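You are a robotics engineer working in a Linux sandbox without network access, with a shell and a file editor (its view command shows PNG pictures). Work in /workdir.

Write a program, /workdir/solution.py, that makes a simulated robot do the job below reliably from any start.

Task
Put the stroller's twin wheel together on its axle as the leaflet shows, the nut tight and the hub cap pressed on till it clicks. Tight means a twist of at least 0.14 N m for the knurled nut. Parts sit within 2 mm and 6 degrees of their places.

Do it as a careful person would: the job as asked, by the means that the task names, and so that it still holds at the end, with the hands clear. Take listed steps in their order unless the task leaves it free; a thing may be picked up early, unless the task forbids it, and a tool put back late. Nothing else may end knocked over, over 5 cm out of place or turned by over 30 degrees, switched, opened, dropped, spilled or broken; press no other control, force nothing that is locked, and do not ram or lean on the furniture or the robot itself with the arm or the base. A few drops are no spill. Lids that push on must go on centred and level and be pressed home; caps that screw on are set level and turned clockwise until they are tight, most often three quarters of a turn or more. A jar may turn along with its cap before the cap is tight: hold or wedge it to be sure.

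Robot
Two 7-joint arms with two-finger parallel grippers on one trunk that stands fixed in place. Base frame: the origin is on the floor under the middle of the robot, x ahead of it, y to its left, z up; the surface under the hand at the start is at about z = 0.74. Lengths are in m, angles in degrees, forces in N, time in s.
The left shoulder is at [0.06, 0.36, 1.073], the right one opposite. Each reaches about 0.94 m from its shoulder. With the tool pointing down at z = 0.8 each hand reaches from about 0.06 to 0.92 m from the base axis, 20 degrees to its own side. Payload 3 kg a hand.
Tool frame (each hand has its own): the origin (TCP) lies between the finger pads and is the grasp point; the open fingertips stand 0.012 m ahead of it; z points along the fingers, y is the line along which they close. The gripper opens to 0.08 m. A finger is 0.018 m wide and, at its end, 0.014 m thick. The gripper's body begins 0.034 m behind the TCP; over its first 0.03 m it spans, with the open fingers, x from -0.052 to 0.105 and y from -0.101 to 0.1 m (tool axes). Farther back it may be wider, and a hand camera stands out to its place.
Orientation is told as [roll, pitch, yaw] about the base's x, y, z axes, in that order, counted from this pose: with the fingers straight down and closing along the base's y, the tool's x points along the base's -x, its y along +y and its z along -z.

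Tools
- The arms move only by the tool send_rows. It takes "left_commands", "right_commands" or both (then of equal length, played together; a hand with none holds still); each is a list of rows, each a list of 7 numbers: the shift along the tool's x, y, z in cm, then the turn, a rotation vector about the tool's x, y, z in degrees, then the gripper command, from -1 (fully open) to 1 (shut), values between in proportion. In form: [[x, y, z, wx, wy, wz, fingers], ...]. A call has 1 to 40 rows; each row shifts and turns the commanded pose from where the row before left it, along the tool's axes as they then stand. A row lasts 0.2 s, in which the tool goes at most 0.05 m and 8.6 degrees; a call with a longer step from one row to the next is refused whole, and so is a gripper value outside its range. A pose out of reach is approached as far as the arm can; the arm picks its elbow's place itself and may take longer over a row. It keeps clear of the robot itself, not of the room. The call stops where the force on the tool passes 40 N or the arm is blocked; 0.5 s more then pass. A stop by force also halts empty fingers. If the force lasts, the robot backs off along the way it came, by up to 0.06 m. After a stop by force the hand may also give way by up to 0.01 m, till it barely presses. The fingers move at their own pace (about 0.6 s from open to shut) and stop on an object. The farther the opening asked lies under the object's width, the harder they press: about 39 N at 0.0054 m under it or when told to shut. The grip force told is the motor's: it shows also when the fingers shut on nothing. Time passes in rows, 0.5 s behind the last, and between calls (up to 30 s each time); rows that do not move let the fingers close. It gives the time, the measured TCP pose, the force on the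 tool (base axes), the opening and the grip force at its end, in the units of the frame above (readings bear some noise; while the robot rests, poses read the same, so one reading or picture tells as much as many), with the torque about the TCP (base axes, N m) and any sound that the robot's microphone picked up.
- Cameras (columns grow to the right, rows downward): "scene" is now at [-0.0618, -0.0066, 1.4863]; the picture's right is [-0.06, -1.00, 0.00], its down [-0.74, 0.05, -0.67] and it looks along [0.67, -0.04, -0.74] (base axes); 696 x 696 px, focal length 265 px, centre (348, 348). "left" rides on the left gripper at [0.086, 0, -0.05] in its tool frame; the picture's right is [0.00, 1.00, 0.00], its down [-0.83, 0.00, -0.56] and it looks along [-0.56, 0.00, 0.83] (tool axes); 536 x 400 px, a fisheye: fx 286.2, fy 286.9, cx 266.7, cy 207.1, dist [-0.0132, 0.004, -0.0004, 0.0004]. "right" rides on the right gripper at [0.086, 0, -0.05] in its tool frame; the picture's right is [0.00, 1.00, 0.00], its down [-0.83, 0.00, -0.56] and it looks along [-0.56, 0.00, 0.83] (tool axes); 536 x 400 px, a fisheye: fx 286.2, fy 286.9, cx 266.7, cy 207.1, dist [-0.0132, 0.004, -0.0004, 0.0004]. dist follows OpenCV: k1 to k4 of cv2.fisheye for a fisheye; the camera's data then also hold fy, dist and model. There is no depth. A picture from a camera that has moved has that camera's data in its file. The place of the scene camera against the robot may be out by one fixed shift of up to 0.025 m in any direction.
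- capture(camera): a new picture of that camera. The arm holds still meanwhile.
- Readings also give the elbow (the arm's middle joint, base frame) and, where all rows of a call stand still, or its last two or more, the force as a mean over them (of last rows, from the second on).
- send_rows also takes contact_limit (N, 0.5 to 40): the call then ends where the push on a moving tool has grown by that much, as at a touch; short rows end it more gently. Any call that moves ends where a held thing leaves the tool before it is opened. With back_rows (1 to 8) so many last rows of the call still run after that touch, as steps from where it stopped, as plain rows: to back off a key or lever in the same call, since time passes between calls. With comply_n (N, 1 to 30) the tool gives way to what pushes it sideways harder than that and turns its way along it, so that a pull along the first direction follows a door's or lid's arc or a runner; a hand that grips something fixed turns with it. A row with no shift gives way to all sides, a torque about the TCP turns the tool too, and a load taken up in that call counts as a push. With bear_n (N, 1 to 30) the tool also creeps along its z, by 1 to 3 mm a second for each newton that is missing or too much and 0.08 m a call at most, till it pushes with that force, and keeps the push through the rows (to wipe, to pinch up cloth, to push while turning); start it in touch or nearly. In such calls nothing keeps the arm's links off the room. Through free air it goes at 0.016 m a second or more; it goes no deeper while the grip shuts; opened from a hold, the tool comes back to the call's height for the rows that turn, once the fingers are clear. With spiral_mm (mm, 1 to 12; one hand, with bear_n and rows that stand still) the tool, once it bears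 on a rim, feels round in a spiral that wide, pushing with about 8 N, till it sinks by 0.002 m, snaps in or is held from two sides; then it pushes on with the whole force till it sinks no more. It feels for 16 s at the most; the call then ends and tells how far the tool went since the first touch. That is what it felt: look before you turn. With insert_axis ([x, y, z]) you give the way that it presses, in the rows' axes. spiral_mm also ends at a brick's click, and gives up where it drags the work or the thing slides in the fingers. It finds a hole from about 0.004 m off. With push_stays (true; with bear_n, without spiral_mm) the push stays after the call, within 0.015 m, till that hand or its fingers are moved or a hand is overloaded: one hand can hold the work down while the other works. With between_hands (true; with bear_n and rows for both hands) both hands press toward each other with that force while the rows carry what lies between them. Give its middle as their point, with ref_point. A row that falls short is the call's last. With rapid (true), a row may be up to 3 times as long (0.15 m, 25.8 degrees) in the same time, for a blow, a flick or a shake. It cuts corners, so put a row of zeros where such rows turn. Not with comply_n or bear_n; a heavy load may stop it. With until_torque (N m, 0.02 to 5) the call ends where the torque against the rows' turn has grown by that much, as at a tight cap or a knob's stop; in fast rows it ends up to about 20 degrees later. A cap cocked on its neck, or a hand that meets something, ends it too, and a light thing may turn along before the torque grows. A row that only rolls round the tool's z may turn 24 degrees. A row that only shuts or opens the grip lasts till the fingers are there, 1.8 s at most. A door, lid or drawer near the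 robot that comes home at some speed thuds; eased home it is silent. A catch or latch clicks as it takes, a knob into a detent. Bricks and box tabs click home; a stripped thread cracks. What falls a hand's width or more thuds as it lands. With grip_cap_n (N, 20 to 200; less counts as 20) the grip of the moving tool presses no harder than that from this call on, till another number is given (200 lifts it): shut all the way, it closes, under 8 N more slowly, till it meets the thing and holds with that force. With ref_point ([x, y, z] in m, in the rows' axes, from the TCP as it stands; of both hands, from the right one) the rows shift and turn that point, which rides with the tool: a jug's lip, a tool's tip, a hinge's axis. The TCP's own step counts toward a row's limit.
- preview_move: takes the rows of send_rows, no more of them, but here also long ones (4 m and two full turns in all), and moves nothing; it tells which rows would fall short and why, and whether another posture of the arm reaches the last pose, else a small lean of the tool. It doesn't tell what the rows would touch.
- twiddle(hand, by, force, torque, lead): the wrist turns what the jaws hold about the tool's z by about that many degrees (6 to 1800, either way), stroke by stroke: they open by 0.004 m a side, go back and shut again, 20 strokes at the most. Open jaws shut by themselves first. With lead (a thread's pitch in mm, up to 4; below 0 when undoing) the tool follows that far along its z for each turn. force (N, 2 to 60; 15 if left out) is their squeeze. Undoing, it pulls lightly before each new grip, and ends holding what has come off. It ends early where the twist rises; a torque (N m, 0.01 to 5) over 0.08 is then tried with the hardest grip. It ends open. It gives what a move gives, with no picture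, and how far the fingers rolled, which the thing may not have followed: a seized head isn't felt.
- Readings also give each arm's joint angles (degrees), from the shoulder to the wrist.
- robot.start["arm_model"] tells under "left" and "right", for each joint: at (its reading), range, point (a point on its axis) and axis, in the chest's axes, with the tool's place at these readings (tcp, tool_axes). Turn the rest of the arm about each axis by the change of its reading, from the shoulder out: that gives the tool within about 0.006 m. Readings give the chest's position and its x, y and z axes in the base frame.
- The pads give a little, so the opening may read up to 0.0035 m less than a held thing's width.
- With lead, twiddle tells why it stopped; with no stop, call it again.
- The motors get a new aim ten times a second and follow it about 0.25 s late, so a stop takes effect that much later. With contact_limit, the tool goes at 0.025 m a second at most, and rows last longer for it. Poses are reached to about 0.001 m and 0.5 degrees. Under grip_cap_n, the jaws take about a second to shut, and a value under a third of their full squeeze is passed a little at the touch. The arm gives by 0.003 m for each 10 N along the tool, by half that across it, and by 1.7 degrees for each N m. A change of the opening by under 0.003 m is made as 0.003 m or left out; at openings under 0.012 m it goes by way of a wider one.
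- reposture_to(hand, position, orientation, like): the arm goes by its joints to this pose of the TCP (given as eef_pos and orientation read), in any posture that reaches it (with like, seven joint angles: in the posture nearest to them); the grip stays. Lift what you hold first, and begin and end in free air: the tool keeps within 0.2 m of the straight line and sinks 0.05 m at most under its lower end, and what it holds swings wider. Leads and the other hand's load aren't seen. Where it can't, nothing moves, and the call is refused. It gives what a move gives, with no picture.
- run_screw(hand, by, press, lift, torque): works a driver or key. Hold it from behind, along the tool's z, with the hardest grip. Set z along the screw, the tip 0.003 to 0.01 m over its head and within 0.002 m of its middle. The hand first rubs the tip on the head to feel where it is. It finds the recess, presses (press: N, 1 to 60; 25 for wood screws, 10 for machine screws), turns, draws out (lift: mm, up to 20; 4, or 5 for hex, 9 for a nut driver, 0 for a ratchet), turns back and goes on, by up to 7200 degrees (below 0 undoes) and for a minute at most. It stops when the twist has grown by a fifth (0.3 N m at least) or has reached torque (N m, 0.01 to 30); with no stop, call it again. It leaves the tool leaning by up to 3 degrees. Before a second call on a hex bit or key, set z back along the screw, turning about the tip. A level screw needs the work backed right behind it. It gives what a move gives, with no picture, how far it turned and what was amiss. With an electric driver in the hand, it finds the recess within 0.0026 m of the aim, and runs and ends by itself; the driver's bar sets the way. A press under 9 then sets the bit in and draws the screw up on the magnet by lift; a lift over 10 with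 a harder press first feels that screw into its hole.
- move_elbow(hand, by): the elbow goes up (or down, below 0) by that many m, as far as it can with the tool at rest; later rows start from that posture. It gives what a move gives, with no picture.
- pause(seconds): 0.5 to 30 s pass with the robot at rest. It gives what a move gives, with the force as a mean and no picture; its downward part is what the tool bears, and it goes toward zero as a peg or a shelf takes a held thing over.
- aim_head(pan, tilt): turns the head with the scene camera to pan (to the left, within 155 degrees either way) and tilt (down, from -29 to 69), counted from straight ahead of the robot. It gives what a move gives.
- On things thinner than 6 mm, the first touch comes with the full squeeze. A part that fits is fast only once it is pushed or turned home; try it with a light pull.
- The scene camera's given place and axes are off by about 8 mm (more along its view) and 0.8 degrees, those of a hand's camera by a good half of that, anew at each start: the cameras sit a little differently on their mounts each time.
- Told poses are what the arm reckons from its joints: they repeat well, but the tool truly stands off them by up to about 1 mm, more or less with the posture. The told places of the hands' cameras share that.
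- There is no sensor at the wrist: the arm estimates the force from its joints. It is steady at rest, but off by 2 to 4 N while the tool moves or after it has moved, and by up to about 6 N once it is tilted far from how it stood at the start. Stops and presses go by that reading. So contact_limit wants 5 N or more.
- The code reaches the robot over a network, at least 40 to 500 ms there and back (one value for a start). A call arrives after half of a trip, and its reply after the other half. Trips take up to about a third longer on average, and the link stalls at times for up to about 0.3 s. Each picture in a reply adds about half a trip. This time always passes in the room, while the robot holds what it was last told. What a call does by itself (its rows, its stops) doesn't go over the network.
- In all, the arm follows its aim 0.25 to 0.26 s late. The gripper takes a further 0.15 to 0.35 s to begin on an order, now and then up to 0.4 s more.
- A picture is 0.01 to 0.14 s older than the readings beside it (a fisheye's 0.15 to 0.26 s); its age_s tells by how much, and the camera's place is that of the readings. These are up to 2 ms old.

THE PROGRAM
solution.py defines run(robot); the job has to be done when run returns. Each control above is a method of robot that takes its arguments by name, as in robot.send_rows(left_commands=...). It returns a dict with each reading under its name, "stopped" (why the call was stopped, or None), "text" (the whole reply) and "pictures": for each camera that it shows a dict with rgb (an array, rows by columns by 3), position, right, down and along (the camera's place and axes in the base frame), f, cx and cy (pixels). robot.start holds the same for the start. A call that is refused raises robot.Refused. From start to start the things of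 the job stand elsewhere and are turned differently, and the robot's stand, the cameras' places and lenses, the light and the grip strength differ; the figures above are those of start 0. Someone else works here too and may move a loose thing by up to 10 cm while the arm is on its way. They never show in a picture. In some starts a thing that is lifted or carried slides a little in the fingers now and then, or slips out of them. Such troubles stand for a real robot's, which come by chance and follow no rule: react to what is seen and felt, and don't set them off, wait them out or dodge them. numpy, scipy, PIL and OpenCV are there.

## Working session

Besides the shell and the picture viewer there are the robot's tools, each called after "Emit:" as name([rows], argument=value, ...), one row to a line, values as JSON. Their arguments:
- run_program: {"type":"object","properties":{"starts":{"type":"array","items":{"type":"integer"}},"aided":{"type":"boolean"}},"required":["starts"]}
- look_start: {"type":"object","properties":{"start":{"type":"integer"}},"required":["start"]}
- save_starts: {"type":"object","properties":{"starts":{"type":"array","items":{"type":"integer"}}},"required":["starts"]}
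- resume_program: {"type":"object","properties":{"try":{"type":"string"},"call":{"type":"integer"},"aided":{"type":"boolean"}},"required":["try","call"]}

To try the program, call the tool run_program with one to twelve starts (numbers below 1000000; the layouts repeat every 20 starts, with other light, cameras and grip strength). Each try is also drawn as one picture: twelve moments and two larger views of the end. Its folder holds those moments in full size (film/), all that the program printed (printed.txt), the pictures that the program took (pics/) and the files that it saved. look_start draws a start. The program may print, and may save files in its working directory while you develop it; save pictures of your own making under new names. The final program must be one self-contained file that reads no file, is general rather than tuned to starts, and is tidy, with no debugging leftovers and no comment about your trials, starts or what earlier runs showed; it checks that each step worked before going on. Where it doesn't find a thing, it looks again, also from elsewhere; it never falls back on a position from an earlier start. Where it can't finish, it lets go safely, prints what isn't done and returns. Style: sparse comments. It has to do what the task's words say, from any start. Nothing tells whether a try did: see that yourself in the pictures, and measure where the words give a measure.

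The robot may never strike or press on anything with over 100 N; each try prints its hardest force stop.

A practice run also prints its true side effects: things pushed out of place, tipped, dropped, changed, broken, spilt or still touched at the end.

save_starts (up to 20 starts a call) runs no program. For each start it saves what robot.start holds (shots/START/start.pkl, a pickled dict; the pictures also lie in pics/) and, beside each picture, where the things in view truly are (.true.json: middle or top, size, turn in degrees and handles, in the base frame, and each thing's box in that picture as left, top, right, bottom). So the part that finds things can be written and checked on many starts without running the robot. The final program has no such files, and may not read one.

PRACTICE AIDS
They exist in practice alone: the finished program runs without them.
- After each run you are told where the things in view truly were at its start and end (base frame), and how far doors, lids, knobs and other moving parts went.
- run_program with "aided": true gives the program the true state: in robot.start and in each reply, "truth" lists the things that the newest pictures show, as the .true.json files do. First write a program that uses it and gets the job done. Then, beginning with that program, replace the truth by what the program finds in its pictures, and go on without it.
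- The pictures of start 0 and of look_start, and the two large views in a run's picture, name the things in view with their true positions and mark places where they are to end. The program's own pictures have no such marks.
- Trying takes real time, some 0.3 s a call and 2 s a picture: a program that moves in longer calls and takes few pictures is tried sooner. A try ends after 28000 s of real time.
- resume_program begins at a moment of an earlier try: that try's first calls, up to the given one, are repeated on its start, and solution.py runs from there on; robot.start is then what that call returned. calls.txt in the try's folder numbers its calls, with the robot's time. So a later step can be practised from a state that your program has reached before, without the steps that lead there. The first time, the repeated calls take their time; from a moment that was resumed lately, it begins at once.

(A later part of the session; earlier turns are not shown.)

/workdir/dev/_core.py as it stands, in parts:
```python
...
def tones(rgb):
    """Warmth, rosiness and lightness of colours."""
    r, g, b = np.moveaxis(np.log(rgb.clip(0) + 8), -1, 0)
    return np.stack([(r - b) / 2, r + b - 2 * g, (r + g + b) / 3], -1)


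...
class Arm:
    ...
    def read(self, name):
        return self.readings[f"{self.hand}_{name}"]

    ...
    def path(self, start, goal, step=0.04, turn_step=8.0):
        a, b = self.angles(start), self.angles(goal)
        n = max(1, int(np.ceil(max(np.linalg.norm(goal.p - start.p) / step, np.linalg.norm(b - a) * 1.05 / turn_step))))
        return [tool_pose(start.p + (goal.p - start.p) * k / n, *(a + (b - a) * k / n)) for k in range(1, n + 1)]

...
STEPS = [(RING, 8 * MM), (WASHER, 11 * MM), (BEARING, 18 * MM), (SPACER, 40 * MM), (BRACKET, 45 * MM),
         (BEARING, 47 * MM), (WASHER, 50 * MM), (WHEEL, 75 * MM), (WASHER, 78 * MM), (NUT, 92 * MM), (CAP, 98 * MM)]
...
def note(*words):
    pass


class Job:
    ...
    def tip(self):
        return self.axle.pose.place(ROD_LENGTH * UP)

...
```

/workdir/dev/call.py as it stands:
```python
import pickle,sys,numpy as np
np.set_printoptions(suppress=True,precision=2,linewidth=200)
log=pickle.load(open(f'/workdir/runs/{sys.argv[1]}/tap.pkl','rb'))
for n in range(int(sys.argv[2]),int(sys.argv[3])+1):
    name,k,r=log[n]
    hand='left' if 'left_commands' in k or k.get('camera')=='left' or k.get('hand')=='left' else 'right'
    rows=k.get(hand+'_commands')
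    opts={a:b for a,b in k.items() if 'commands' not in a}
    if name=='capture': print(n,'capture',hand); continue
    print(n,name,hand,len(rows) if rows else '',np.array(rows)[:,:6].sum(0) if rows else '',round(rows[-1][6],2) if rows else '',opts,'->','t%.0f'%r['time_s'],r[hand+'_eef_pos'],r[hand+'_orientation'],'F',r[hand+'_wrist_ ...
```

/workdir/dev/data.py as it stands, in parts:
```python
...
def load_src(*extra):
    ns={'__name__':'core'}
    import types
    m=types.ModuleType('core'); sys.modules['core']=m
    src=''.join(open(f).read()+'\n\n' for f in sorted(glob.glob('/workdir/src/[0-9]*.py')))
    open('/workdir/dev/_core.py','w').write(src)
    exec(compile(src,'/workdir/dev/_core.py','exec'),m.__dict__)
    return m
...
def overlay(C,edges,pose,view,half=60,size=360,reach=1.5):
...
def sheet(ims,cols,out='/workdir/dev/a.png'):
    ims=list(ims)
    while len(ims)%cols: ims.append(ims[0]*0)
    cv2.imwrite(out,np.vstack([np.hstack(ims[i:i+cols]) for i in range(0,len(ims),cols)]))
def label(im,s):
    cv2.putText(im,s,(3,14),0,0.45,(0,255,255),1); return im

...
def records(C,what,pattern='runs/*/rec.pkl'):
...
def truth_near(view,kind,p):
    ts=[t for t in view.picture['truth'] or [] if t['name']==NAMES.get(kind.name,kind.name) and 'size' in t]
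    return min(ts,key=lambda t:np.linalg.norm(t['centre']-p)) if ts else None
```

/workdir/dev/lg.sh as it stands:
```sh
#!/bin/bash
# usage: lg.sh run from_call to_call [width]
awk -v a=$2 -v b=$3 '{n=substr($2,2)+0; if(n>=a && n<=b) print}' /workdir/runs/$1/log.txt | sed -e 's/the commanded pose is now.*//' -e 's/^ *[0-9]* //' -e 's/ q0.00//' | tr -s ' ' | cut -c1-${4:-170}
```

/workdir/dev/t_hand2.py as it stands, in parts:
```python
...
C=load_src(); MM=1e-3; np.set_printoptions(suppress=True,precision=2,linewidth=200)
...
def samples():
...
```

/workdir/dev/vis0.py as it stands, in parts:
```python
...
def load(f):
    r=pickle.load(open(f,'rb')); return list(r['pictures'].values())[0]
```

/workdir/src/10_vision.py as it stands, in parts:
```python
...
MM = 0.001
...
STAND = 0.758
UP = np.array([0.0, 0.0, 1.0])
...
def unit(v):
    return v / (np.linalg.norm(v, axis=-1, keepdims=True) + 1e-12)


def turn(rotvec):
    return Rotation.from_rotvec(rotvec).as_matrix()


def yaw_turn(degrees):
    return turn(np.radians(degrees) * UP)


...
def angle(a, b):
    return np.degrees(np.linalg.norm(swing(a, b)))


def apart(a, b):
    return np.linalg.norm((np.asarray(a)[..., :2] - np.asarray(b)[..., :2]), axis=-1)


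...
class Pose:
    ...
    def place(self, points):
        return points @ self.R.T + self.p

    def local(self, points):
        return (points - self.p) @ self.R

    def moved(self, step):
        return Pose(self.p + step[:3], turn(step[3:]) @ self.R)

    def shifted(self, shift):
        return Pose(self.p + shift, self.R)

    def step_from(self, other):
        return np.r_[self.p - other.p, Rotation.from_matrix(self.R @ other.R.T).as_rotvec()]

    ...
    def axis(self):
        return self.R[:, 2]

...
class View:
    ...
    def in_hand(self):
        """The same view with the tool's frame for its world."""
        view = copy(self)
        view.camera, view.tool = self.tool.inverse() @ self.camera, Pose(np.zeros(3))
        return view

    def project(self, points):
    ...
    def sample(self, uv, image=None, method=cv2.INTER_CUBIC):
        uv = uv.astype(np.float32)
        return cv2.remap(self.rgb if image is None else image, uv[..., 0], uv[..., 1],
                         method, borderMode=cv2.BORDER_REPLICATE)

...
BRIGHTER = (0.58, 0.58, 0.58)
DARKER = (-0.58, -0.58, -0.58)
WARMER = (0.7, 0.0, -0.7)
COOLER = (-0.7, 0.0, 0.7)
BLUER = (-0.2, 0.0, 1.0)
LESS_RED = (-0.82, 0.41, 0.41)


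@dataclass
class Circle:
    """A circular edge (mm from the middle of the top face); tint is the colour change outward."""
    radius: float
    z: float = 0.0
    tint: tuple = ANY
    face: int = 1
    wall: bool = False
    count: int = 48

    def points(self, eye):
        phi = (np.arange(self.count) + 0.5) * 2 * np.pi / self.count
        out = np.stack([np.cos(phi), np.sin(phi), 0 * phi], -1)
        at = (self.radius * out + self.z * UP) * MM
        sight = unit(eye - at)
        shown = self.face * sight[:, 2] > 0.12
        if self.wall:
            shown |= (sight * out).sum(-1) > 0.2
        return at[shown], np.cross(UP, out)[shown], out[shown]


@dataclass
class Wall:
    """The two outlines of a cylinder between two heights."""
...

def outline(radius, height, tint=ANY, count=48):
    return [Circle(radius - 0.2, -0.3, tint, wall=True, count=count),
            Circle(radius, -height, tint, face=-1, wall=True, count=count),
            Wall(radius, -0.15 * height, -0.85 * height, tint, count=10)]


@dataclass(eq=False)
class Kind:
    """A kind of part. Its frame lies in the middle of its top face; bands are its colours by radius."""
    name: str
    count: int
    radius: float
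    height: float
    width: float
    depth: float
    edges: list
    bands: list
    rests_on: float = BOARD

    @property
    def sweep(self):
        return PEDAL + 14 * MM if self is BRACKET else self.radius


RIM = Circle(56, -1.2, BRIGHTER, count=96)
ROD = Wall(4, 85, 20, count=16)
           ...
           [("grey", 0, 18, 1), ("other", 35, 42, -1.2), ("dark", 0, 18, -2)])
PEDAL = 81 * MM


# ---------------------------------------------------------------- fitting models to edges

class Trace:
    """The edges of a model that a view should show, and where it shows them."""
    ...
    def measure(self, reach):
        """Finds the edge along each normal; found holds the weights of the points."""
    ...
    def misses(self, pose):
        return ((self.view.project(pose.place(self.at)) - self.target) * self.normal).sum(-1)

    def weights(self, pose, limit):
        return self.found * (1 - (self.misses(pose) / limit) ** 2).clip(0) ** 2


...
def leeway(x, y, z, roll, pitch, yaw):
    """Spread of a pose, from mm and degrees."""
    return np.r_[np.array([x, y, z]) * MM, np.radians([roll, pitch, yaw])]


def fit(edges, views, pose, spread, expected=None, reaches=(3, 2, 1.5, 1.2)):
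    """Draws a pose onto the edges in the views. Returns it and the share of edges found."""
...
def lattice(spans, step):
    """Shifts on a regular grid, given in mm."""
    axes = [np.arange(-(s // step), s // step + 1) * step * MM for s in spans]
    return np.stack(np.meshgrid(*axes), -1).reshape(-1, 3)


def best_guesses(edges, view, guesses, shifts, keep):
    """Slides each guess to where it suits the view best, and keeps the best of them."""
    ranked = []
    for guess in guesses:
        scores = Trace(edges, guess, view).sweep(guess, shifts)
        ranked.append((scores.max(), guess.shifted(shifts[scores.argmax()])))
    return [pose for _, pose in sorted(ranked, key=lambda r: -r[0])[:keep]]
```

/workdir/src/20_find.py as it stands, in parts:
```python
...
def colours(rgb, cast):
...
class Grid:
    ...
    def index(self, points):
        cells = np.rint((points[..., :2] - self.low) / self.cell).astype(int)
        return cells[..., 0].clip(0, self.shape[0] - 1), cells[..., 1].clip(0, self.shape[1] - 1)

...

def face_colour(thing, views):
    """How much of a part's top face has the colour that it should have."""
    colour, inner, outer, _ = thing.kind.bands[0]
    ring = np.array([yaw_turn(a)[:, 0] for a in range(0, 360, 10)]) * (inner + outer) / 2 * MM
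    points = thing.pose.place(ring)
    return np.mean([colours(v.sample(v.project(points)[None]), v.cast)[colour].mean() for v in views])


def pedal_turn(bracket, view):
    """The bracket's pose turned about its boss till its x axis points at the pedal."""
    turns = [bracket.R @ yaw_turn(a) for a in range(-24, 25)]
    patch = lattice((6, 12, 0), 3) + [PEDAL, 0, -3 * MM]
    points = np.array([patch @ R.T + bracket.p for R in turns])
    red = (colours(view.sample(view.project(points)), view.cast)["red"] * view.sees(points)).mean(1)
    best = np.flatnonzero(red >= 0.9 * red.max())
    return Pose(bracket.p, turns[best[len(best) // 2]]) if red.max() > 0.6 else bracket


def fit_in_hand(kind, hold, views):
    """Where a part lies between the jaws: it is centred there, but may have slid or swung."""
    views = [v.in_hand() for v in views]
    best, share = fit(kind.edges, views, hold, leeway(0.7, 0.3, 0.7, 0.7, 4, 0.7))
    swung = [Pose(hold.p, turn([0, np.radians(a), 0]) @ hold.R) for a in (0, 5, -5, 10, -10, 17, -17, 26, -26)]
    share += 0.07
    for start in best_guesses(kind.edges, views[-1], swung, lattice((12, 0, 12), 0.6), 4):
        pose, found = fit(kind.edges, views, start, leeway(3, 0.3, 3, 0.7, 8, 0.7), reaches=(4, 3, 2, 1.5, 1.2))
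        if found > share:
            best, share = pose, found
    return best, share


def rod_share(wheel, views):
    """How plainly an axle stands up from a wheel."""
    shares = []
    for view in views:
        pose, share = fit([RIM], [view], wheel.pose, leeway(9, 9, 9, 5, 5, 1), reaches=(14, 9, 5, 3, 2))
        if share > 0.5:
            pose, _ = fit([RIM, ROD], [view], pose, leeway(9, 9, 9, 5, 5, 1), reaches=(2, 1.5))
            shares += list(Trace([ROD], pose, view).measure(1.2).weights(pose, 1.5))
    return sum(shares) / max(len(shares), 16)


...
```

View /tmp/a.png

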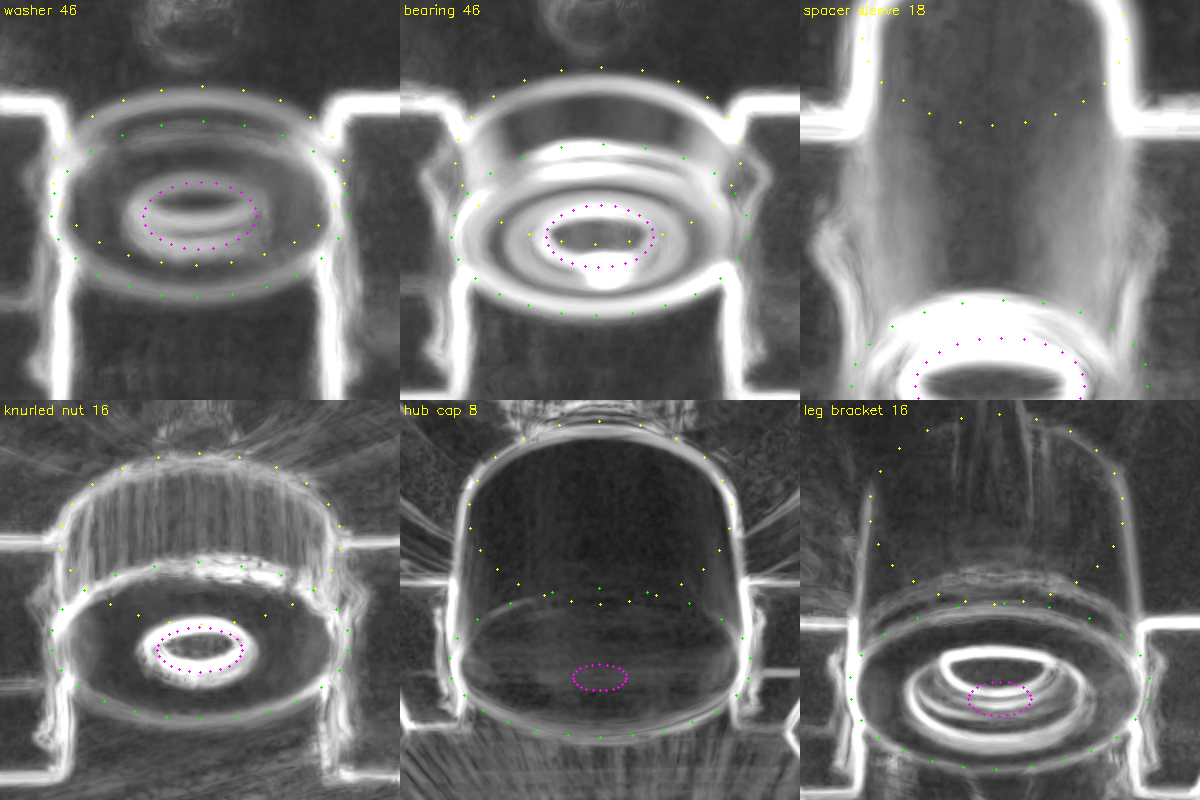

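```bash
cd /workdir; python3 - <<'E'
def sub(f,a,b):
    s=open(f).read(); assert s.count(a)==1,(f,a,s.count(a)); open(f,'w').write(s.replace(a,b))
f='src/10_vision.py'
sub(f,'''    count: int = 48

    def points(self, eye):
        phi = (np''','''    count: int = 48
    half: int = 0

    def points(self, eye):
        phi = (np''')
sub(f,'''        if self.wall:
            shown |= (sight * out).sum(-1) > 0.2
''','''        if self.wall:
            shown |= (sight * out).sum(-1) > 0.2
        if self.half:
            shown = self.half * (sight * out).sum(-1) > 0.2
''')
E
cat > dev/t_hand3.py <<'E'
from t_hand2 import *
import copy
Ci,W=C.Circle,C.Wall; NEAR,FAR=1,-1
M={C.WASHER:[Ci(10.3,-.2,half=FAR),Ci(10.3,-2.8,half=NEAR),Ci(4.4,0,half=NEAR,count=24),Ci(4.4,-3,half=FAR,count=24)],
C.BEARING:[Ci(10.7,-.3,half=FAR),Ci(10.7,-6.7,half=NEAR),Ci(9.35,.5,C.COOLER),Ci(5.95,.5,C.WARMER,count=32)],
C.SPACER:[Ci(6.5,-.5,C.BLUER,half=FAR,count=32),Ci(6.5,-21.3,C.BLUER,half=NEAR,count=32),W(6.8,-12,-19,C.BLUER),Ci(4.25,0,C.BRIGHTER,count=24)],
C.NUT:[Ci(13.5,-.2,half=FAR),Ci(13.6,-11.7,half=NEAR),Ci(13.55,0,half=NEAR),Ci(4.4,-.3,C.BRIGHTER,count=24)],
C.CAP:[Ci(21.7,-.3,half=FAR),Ci(21.7,-28.7,half=NEAR),W(22,-14,-26),Ci(21.7,-.3,half=NEAR)],
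C.RING:[Ci(21.1,0,C.LESS_RED,half=FAR,count=60),Ci(21.1,0,C.LESS_RED,half=NEAR,count=60),Ci(4.4,0,C.BRIGHTER,count=24)],
C.BRACKET:[Ci(18.9,.4,half=FAR),Ci(18.9,.4,half=NEAR),Ci(11.15,0,C.BRIGHTER),Ci(8,-5.5,count=24,half=FAR),Ci(11,-5.5,count=48,half=FAR),W(19,-14,-28)],
C.WHEEL:[C.RIM]}
S=list(samples())
for k,edges in M.items():
    edges=[copy.copy(e) for e in edges]
    L=[r for r in S if r['kind'] is k and r['tilt']<3 and np.abs(r['ref']-r['mid']).max()<.0032 and abs(r['hold'].axis[0])<.3]
    bias=np.mean([r['ref']-r['mid'] for r in L],0)
    if k is C.BRACKET: bias=np.array([.4,.25,-.2])*MM
    for r in L: r['vs']=[v.in_hand() for v in r['views']]; r['h']=r['hold'].shifted(bias)
    for it in range(5):
        P=[C.fit(edges,r['vs'],r['h'],C.leeway(.3,.4,.4,.5,.5,.5))[0] for r in L]
        d=np.mean([p.step_from(r['h']) for p,r in zip(P,L)],0); P=[p.moved(-d) for p in P]
        out=[]
        for e in edges:
            A,b,sh=[],[],[]
            for p,r in zip(P,L):
                for v in r['vs']:
                    t=C.Trace([e],p,v).measure(2)
                    if not len(t.at): continue
                    w=np.sqrt(t.weights(p,2.5)); m=t.misses(p); at=t.at; J=[]
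                    for dd in (C.unit(at*[1,1,0]),C.UP):
                        t.at=at+dd*MM; J.append(t.misses(p)-m)
                    t.at=at; A.append(np.array(J).T*w[:,None]); b.append(m*w); sh+=list(t.weights(p,1.5))
            A=np.concatenate(A); b=np.concatenate(b); x=-np.linalg.solve(A.T@A+np.eye(2)*len(b)*.05,A.T@b)
            e.radius+=x[0]
            if isinstance(e,Ci): e.z+=x[1]
            out.append('%s(%.2f,%.2f h%d) %.2f'%(type(e).__name__[0],e.radius,getattr(e,'z',0),getattr(e,'half',0),np.mean(sh)))
    print(k.name,len(L),' '.join(out))
E
cd dev; OMP_NUM_THREADS=1 python3 t_hand3.py
```

```text
washer 23 C(10.16,0.66 h-1) 0.79 C(10.32,-2.35 h1) 0.81 C(4.48,0.35 h1) 0.73 C(4.51,-2.05 h-1) 0.75
bearing 22 C(10.29,0.46 h-1) 0.82 C(10.66,-6.03 h1) 0.83 C(9.19,0.71 h0) 0.76 C(6.09,0.66 h0) 0.86
spacer sleeve 12 C(6.33,0.40 h-1) 0.76 C(6.42,-21.06 h1) 0.84 W(6.55,0.00 h0) 0.85 C(4.09,0.02 h0) 0.69
knurled nut 8 C(13.45,0.64 h-1) 0.81 C(13.76,-10.75 h1) 0.67 C(12.67,-0.62 h1) 0.55 C(4.03,-0.14 h0) 0.74
hub cap 4 C(21.42,-1.38 h-1) 0.81 C(22.27,-28.61 h1) 0.80 W(22.36,0.00 h0) 0.80 C(21.22,-1.17 h1) 0.31
brake ring 13 C(20.77,0.50 h-1) 0.45 C(21.25,0.35 h1) 0.27 C(4.18,-0.20 h0) 0.85
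leg bracket 9 C(18.20,1.06 h-1) 0.69 C(18.81,0.19 h1) 0.69 C(11.02,-0.03 h0) 0.74 C(7.10,-5.20 h-1) 0.86 C(11.63,-6.26 h-1) 0.43 W(18.80,0.00 h0) 0.61
loose wheel 9 C(56.01,-0.79 h0) 0.78
```

```bash
cd /workdir; python3 - <<'E'
def sub(f,a,b):
    s=open(f).read(); assert s.count(a)==1,(f,a,s.count(a)); open(f,'w').write(s.replace(a,b))
f='src/10_vision.py'
s=open(f).read()
a=s.index('def outline('); b=s.index('@dataclass(eq=False)\nclass Kind')
s=s[:a]+s[b:]
a=s.index('RIM = Circle'); b=s.index('PEDAL = 81')
s=s[:a]+'''RIM = Circle(56, -1.5, BRIGHTER, count=96)
ROD = Wall(4, 85, 20, count=16)
ROD_LENGTH = 88 * MM
WHEEL_BANDS = [("dark", 51.5, 55, 0.5), ("pale", 58, 66, 0.5), ("pale", 30, 54, -0.5)]

AXLE = Kind("axle wheel", 1, 70 * MM, 26 * MM, 8 * MM, 22 * MM, WHEEL_BANDS, [RIM])
WHEEL = Kind("loose wheel", 1, 70 * MM, 26 * MM, 34.5 * MM, 5.5 * MM, WHEEL_BANDS, [RIM])
RING = Kind("brake ring", 1, 26 * MM, 8 * MM, 51 * MM, 6.5 * MM,
            [("red", 6, 22, 1), ("red", 31, 36, -1)],
            [Circle(21.1, 0, LESS_RED, count=60), Circle(4.3, -0.2, BRIGHTER, count=24)])
WASHER = Kind("washer", 3, 10.5 * MM, 3 * MM, 20 * MM, 6 * MM,
              [("pale", 5.5, 9, 1), ("pale", 12, 15, -1), ("pale", 0, 2.5, -0.5), ("dark", 0, 2.5, -0.3)],
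              [Circle(10.5, 0.2, DARKER), Circle(4.5, 0.2, BRIGHTER, count=24)],
              [Circle(10.2, 0.3, half=FAR), Circle(10.3, -2.7, half=NEAR),
               Circle(4.5, 0, half=NEAR, count=24), Circle(4.5, -2.4, half=FAR, count=24)], STAND)
BEARING = Kind("bearing", 2, 11 * MM, 7 * MM, 21 * MM, 8 * MM,
               [("seal", 6.5, 9, 1.3), ("seal", 12, 16, -1), ("seal", 0, 4, -0.5)],
               [Circle(9.3, 0.5, COOLER), Circle(6, 0.5, WARMER, count=32)],
               [Circle(10.3, 0.1, half=FAR), Circle(10.65, -6.4, half=NEAR),
                Circle(9.2, 0.35, COOLER), Circle(6.1, 0.3, WARMER, count=32)], STAND)
SPACER = Kind("spacer sleeve", 1, 7 * MM, 22 * MM, 13 * MM, 12 * MM,
              [("brass", 0, 6.5, 1), ("brass", 18, 24, -1), ("other", 18, 24, -0.4)],
              [Circle(6.4, 0, BLUER, half=FAR, count=32), Circle(6.4, -21.5, BLUER, half=NEAR, count=32),
               Wall(6.6, -3, -19, BLUER, count=10), Circle(4.1, -0.2, BRIGHTER, count=24)])
BRACKET = Kind("leg bracket", 1, 19 * MM, 32 * MM, 37.5 * MM, 9 * MM,
               [("red", 0, 9, 1), ("red", 22, 28, -1)],
               [Circle(18.9, 0.4), Circle(11.15, 0, BRIGHTER), Circle(8, -5.5, count=24)],
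               [Circle(18.2, 0.7, half=FAR), Circle(18.8, -0.15, half=NEAR), Circle(11, -0.35, BRIGHTER),
                Circle(7.1, -5.5, half=FAR, count=24), Wall(18.8, -14, -28)])
NUT = Kind("knurled nut", 1, 14 * MM, 12 * MM, 27 * MM, 9 * MM,
           [("grey", 6.5, 11.5, 0.7), ("dark", 0, 2.5, 0.2), ("grey", 19, 23, -0.5), ("other", 21, 27, -0.5)],
           [Circle(13.55, 0), Circle(4.4, -0.3, BRIGHTER, count=24)],
           [Circle(13.45, 0.3, half=FAR), Circle(13.75, -11.1, half=NEAR), Circle(4.05, -0.5, BRIGHTER, count=24)])
CAP = Kind("hub cap", 1, 22 * MM, 29 * MM, 43 * MM, 14 * MM,
           [("grey", 0, 18, 1), ("other", 35, 42, -1.2), ("dark", 0, 18, -2)],
           [Circle(21.4, -1.6, half=FAR), Circle(22.2, -29, half=NEAR), Wall(22.1, -5, -26, count=10)])
'''+s[b:]
open(f,'w').write(s)
sub(f,'''    edges: list
    bands: list
    rests_on''','''    bands: list
    edges: list
    held_edges: list = None
    rests_on''')
sub(f,'LESS_RED = (-0.82, 0.41, 0.41)\n','LESS_RED = (-0.82, 0.41, 0.41)\nNEAR, FAR = 1, -1\n')
sub(f,'''    face: int = 1
    wall: bool = False
''','')
sub(f,'''        shown = self.face * sight[:, 2] > 0.12
        if self.wall:
            shown |= (sight * out).sum(-1) > 0.2
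        if self.half:
            shown = self.half * (sight * out).sum(-1) > 0.2
''','''        shown = self.half * (sight * out).sum(-1) > 0.1 if self.half else sight[:, 2] > 0.12
''')
f='src/20_find.py'
s=open(f).read()
a=s.index('def fit_in_hand'); b=s.index('def rod_share')
s=s[:a]+'''def fit_in_hand(kind, hold, views):
    """Where a part lies between the jaws: it is centred there, but may have slid down or swung."""
    views, edges = [v.in_hand() for v in views], kind.held_edges or kind.edges
    pivot = hold.place(-min(kind.height, kind.depth) / 2 * UP)
    swung = [Pose(pivot + R @ (hold.p - pivot), R @ hold.R)
             for R in (turn([0, np.radians(a), 0]) for a in np.arange(-28, 29, 4))]
    shifts = lattice((1.2, 0, 7.2), 0.6)
    best, share = fit(edges, views, hold, leeway(0.4, 0.4, 0.7, 0.7, 1.5, 0.7))
    merit = share + 0.05
    for start in best_guesses(edges, views[-1], swung, shifts, 5):
        expected = min(swung, key=lambda pose: angle(pose.axis, start.axis))
        pose, found = fit(edges, views, start, leeway(0.6, 0.4, 5, 0.7, 6, 0.7), expected)
        doubt = 0.003 * angle(pose.axis, hold.axis) + 8 * abs(pose.p[2] - hold.p[2])
        if found - doubt > merit:
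            best, share, merit = pose, found, found - doubt
    return best, share


'''+s[b:]
open(f,'w').write(s)
E
cat > dev/t_hand4.py <<'E'
from t_hand2 import *
S=list(samples()); rng=np.random.default_rng(0)
for k in C.LOOSE:
    E,F,sh,bad=[],[],[],0; n=0
    for r in S:
        if r['kind'] is not k: continue
        for v in r['views']: v.camera=v.camera.shifted(-.3*MM*C.UP)
        h0=r['hold'].shifted([.45*MM,0,0])
        h,s=C.fit_in_hand(k,h0,r['views']); e=(h.place(-k.height/2*C.UP)-r['ref'])*1e3
        tilt=(r['views'][-1].tool@h).tilt
        E.append(e); sh.append(s); F.append(np.degrees(h.step_from(h0)[4]))
        if np.abs(e).max()>2 or abs(tilt-r['tilt'])>3.5 or s<.5: print('   ',r['run'],r['n'],e,'tilt %.0f true %d share %.2f'%(tilt,r['tilt'],s))
        for _ in range(2):
            piv=h.place(-min(k.height,k.depth)/2*C.UP); R=C.turn([0,np.radians(rng.uniform(-20,20)),0])
            g=C.Pose(piv+R@(h.p-piv)+[rng.normal()*.5*MM,0,rng.uniform(-6,3)*MM],R@h.R)
            h2,s2=C.fit_in_hand(k,g,r['views']); d=h2.step_from(h); n+=1
            if np.abs(d[:3]).max()>1.5*MM or abs(d[4])>.07: bad+=1; print('      synth',d*[1e3,1e3,1e3,57,57,57],'%.2f vs %.2f'%(s2,s))
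    print(k.name,'err',np.median(E,0),np.std(E,0),'swing %.1f'%np.median(F),'share %.2f min %.2f'%(np.median(sh),min(sh)),'bad',bad,'/',n)
E
cd dev; OMP_NUM_THREADS=1 python3 t_hand4.py
```

```text
loose wheel err [-0.05  0.33 -0.25] [0.35 0.42 0.47] swing -0.2 share 0.88 min 0.73 bad 0 / 18
    015_start11 335 [ 3.35  0.61 -0.73] tilt 1 true 0 share 0.78
    015_start2 380 [ 2.75  0.99 -1.09] tilt 0 true 0 share 0.82
leg bracket err [-0.35  0.38 -0.21] [1.47 0.65 0.63] swing 0.4 share 0.82 min 0.63 bad 0 / 20
    015_start1 119 [ 0.11 -0.3  -0.17] tilt 0 true 0 share 0.43
    015_start11 126 [-0.26 -0.46 -0.05] tilt 1 true 0 share 0.50
    015_start15 126 [ 0.44 -0.37  0.72] tilt 0 true 0 share 0.37
    015_start3 120 [ 0.13 -0.34  0.32] tilt 0 true 0 share 0.46
    015_start5 123 [-0.22 -0.13  0.09] tilt 0 true 0 share 0.44
    015_start6 120 [ 1.62 -0.16  0.97] tilt 1 true 1 share 0.45
    015_start7 105 [-0.27  0.29  0.69] tilt 1 true 0 share 0.39
    015_start8 145 [0.09 0.18 0.72] tilt 0 true 0 share 0.48
brake ring err [ 0.09 -0.13  0.09] [0.63 0.31 0.42] swing -0.2 share 0.48 min 0.37 bad 0 / 26
    014_start0 411 [-0.54  0.41  0.24] tilt 1 true 1 share 0.48
      synth [-0.92 -0.17 -0.56 -0.12  8.46  0.01] 0.47 vs 0.48
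    015_start4 456 [-0.15 -0.55 -1.55] tilt 1 true 17 share 0.39
      synth [-0.68  0.12 -2.31  0.37 17.92 -0.05] 0.44 vs 0.39
washer err [-0.22 -0.21 -0.05] [0.63 0.43 0.48] swing -0.1 share 0.80 min 0.39 bad 2 / 64
bearing err [-0.07  0.04  0.08] [0.47 0.4  0.45] swing -0.3 share 0.83 min 0.58 bad 0 / 46
hub cap err [ 0.01  0.   -0.16] [0.53 0.56 0.44] swing 0.7 share 0.82 min 0.68 bad 0 / 14
      synth [ 1.61  0.07 -0.68  0.32 -3.13  0.01] 0.79 vs 0.75
spacer sleeve err [-0.57  0.03  0.33] [0.41 0.41 0.54] swing -0.1 share 0.77 min 0.58 bad 1 / 24
knurled nut err [ 0.35  0.03 -0.09] [0.89 0.34 0.31] swing 0.3 share 0.79 min 0.75 bad 0 / 16
```

```bash
cd /workdir; cat > dev/crop.py <<'E'
import sys,glob,cv2,numpy as np
from data import sheet,label
ims=[]
for a in sys.argv[3:]:
    run,p,*box=a.split(':')
    f=sorted(glob.glob(f'/workdir/runs/{run}/pics/*.png')); f=[x for x in f if not x.split('/')[-1].startswith('000_')]
    import pickle
    log=pickle.load(open(f'/workdir/runs/{run}/tap.pkl','rb')) if not ims or run!=last else log; last=run
    pics=[list(r['pictures'].values())[0]['rgb'] for n,k,r in log if n=='capture']
    im=np.ascontiguousarray(pics[int(p)][:,:,::-1])
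    if box:
        x,y,h=map(int,box); im=im[max(y-h,0):y+h,max(x-h,0):x+h]
    s=int(sys.argv[2]); im=cv2.resize(im,(s*im.shape[1]//im.shape[0],s),interpolation=cv2.INTER_CUBIC)
    ims.append(label(im,a[4:]))
W=max(i.shape[1] for i in ims); ims=[cv2.copyMakeBorder(i,0,0,0,W-i.shape[1],0) for i in ims]
sheet(ims,int(sys.argv[1]),'/tmp/a.png')
E
cd dev; python3 crop.py 3 330 015_start4:83 015_start4:85:267:290:60 015_start3:44 015_start3:45 015_start7:52 015_start4:55; ./lg.sh 015_start4 425 448; ./lg.sh 015_start3 230 240; python3 call.py 015_start4 444 448 20 | cut -c1-200
```

```text
#427 p80 took 0.0189 [washe 0.574,0.215,0.7791 t0 err 0.5,0.3,20.1 T0]
#429 p80 !! stopped in row 3 (left hand): the held thing left the tool; 
#429 p80 HEARD thud
#429 p80 SETBACK the left hand was stopped on its way: stopped in row 3 (left hand): the held thing left the tool; 
#437 p82 inspect [washe 0.581,0.188,0.7515 t0 q1.00 err 0.4,0.9,0.5 T0]
#437 p82 grip left [-70. 0. 0.] open 0.038 firm 1 cost 1.9 [washe 0.581,0.188,0.7515 t0 q1.00 err 0.4,0.9,0.5 T0]
#441 p83 pregrasp [ 0.18 -0.93 0. ] share 0.88
#448 p83 took 0.0186 [washe 0.582,0.187,0.7714 t0 err 0.6,-0.1,20.4 T0]
#230 p43 axle left moved [-2.3 0.07 0.01] tilt 0.0 share 0.95
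#230 p43 on axle? dz -0.2 dxy 0.3 tilt 6.2 share 0.58 colour 0.94 [beari 0.665,0.036,0.7905 t6 q0.63 err -0.9,0.7,0.5 T0]
#230 p43 == spacer sleeve
#236 p45 inspect [sleev 0.873,0.258,0.7470 t90 q0.48 err -1.3,0.6,1.0 T90]
#236 p45 SETBACK there is no room to grip the spacer sleeve
444 send_rows left 2 [-0.02 -0.04 -0.04  0.    0.    0.  ] 0.05 {} -> t609 [0.582, 0.187, 0.773] [0.0, -0.1, -69.9] F [-1.5, -1.1, 2.2] M [0.21, -0.26, -0.02] w 0.0384  
445 send_rows left 7 [-0.    0.    1.02 -0.    0.    0.  ] 0.05 {'contact_limit': 7} -> t611 [0.5815, 0.1869, 0.7631] [0.0, -0.1, -69.9] F [-1.9, 0.7, -0.2] M [-0.01, -0.2, 0.15] w 0.0384  
446 send_rows left 1 [0. 0. 0. 0. 0. 0.] 0.05 {} -> t612 [0.5815, 0.1869, 0.7631] [0.0, -0.1, -69.9] F [-1.5, 0.6, -1.2] M [-0.02, -0.19, 0.15] w 0.0384  
447 send_rows left 2 [0. 0. 0. 0. 0. 0.] 1.0 {} -> t614 [0.5814, 0.1869, 0.7631] [0.0, -0.1, -69.9] F [-1.7, 0.2, -1.5] M [0.01, -0.17, 0.17] w 0.0186  
448 send_rows left 5 [ 0.  0. -2. -0.  0.  0.] 1.0 {} -> t615 [0.5816, 0.1868, 0.783] [0.0, 0.0, -69.9] F [-1.4, -1.0, -1.6] M [0.09, -0.16, 0.05] w 0.0186  
```

View /tmp/a.png

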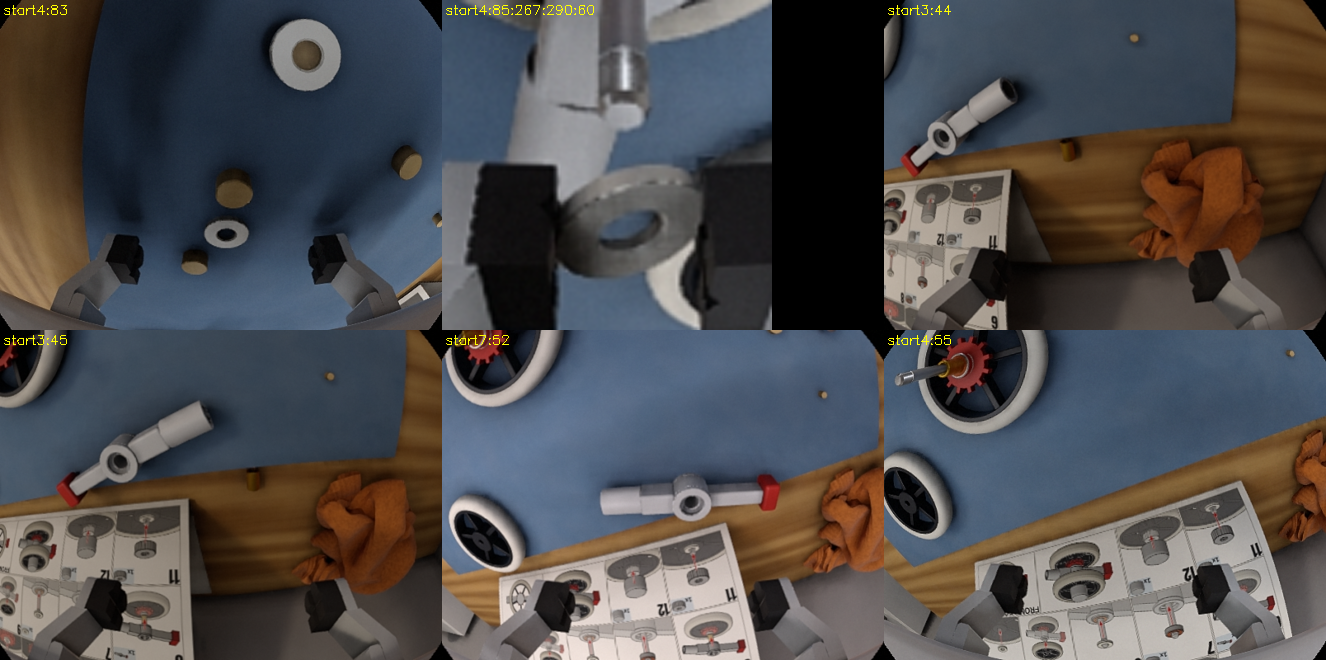

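```bash
cd /workdir; python3 - <<'E'
def sub(f,a,b):
    s=open(f).read(); assert s.count(a)==1,(f,a,s.count(a)); open(f,'w').write(s.replace(a,b))
f='src/20_find.py'
s=open(f).read()
a=s.index('def face_colour'); b=s.index('def pedal_turn')
s=s[:a]+'''def colour_share(kind, pose, views):
    """How much of a part on the axle shows the colour that it should have."""
    colour, radius, z = MARKS[kind]
    shares = []
    for view in views:
        points = pose.place(Circle(radius, z, half=NEAR).points(pose.local(view.camera.p))[0])
        shares.append(colours(view.sample(view.project(points)[None]), view.cast)[colour].mean())
    return np.mean(shares)


def height_on_axle(kind, seat, tip, views):
    """How far above its seat a part sits on the axle, or None if it is not there."""
    edges = kind.held_edges if kind in (NUT, BRACKET) else kind.edges
    rises = np.arange(0, tip[2] + kind.height - seat.p[2], 1 * MM)[:, None] * UP
    cocked = [Pose(seat.p, turn(np.radians(14) * yaw_turn(a)[:, 0])) for a in range(0, 360, 60)]
    found = []
    for start in [seat] + best_guesses(edges, views[0], [seat] + cocked, rises, 3):
        pose, share = fit(edges, views, start, leeway(0.7, 0.7, 3, 4, 4, 1))
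        colour = colour_share(kind, pose, views)
        note("     dz %.1f dxy %.1f tilt %.1f share %.2f colour %.2f" % ((pose.p[2] - seat.p[2]) / MM, apart(pose.p, seat.p) / MM, pose.tilt, share, colour))
        if share > 0.3 and colour > 0.5 and apart(pose.p, seat.p) < 5 * MM:
            found.append((share + 0.1 * (start is seat), pose.p[2] - seat.p[2]))
    return max(found)[1] if found else None


'''+s[b:]
open(f,'w').write(s)
sub('src/10_vision.py','PEDAL = 81 * MM\n','''PEDAL = 81 * MM
MARKS = {RING: ("red", 15, 0), WASHER: ("pale", 7.7, 0), BEARING: ("seal", 7.7, 0.4), SPACER: ("brass", 6.5, -9),
         BRACKET: ("grey", 15, 0), WHEEL: ("dark", 53.5, -1.5), NUT: ("grey", 12.3, 0), CAP: ("grey", 19, -1)}
''')
E
cat > dev/t_seat.py <<'E'
import sys; sys.path.insert(0,'/workdir/dev')
from data import *
C=load_src(); MM=1e-3; np.set_printoptions(suppress=True,precision=2,linewidth=200)
import collections
L=[]; C.note=lambda *w:L.append(w[0].strip())
res=collections.defaultdict(list)
for r in records(C,'axle',sys.argv[1] if len(sys.argv)>1 else 'runs/01[45]*/rec.pkl'):
    i=len(r['stack']); k=r['kind']
    if r['run']<'016':
        for v in r['views']: v.camera=v.camera.shifted(-.3*MM*C.UP)
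    t=truth_near(r['views'][0],k,r['axle']+r['seat']*C.UP)
    there=t is not None and C.apart(t['centre'],r['axle'])<.01
    for j in (i,i+1):
        if j>10: continue
        kind,seat=C.STEPS[j]; L.clear()
        h=C.height_on_axle(kind,C.Pose(r['axle']+seat*C.UP),r['axle']+C.ROD_LENGTH*C.UP,r['views'])
        w=L[0].split(); res[j,j==i].append((float(w[1]),float(w[7]),float(w[9])))
        if (j==i and (h is None or abs(h)>2*MM)) or (j!=i and h is not None): print(r['run'],r['n'],j,kind.name,'pos' if j==i else 'NEG','there' if there else 'unseen',h and round(h*1e3,1),'|',' | '.join(L[:2]))
for j in range(11):
    p=np.array(res[j,True]); n=np.array(res[j,False] or [[0,0,0]])
    print(j,C.STEPS[j][0].name,'pos med',np.median(p,0),'min',p.min(0),'neg max',n.max(0))
E
cd dev; OMP_NUM_THREADS=1 python3 t_seat.py | cut -c1-220
```

```text
014_start0 284 3 spacer sleeve pos there None | dz -0.3 dxy 0.5 tilt 5.0 share 0.31 colour 0.03 | dz -0.7 dxy 0.7 tilt 7.6 share 0.39 colour 0.01Traceback (most recent call last):
  File "/workdir/dev/t_seat.py", line 16, in <module>
    h=C.height_on_axle(kind,C.Pose(r['axle']+seat*C.UP),r['axle']+C.ROD_LENGTH*C.UP,r['views'])
  File "/workdir/dev/_core.py", line 567, in height_on_axle
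    colour = colour_share(kind, pose, views)
  File "/workdir/dev/_core.py", line 555, in colour_share
    shares.append(colours(view.sample(view.project(points)[None]), view.cast)[colour].mean())
                          ~~~~~~~~~~~^^^^^^^^^^^^^^^^^^^^^^^^^^^^
  File "/workdir/dev/_core.py", line 113, in sample
    return cv2.remap(self.rgb if image is None else image, uv[..., 0], uv[..., 1],
           ~~~~~~~~~^^^^^^^^^^^^^^^^^^^^^^^^^^^^^^^^^^^^^^^^^^^^^^^^^^^^^^^^^^^^^^
                     method, borderMode=cv2.BORDER_REPLICATE)
                     ^^^^^^^^^^^^^^^^^^^^^^^^^^^^^^^^^^^^^^^^
cv2.error: OpenCV(4.12.0) /io/opencv/modules/imgproc/src/imgwarp.cpp:1703: error: (-215:Assertion failed) !_map1.empty() in function 'remap'
```

```bash
cd /workdir/dev; cat > t_seat2.py <<'E'
import sys; sys.path.insert(0,'/workdir/dev')
from data import *
C=load_src(); MM=1e-3; np.set_printoptions(suppress=True,precision=2,linewidth=200)
ims=[]
for r in records(C,'axle'):
    if r['kind'] is not C.SPACER: continue
    v=r['views'][0]; pose=C.Pose(r['axle']+r['seat']*C.UP)
    pts=pose.place(C.Circle(6.5,-9,half=1).points(pose.local(v.camera.p))[0])
    print(r['run'],np.median(C.tones(v.sample(v.project(pts)[None]))[0]-v.cast,0),end=' ')
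    if len(ims)<6: ims.append(overlay(C,C.SPACER.edges,pose,v,half=40,size=220))
sheet(ims,6,'/tmp/a.png')
E
OMP_NUM_THREADS=1 python3 t_seat2.py
```

```text
014_start0 [ 0.94  0.1  -1.  ] 014_start17 [0.14 0.2  0.13] 015_start1 [ 0.93 -0.01 -0.95] 015_start11 [ 0.96  0.04 -1.01] 015_start14 [ 0.95 -0.08 -0.93] 015_start15 [ 0.97 -0.26 -0.8 ] 015_start2 [ 0.79 -0.25 -0.72] 015_start4 [ 0.76 -0.2  -0.71] 015_start5 [ 0.87 -0.1  -0.82] 015_start6 [ 0.94 -0.15 -0.74] 015_start7 [ 0.83 -0.13 -0.82] 015_start8 [ 0.82 -0.11 -0.78] 
```

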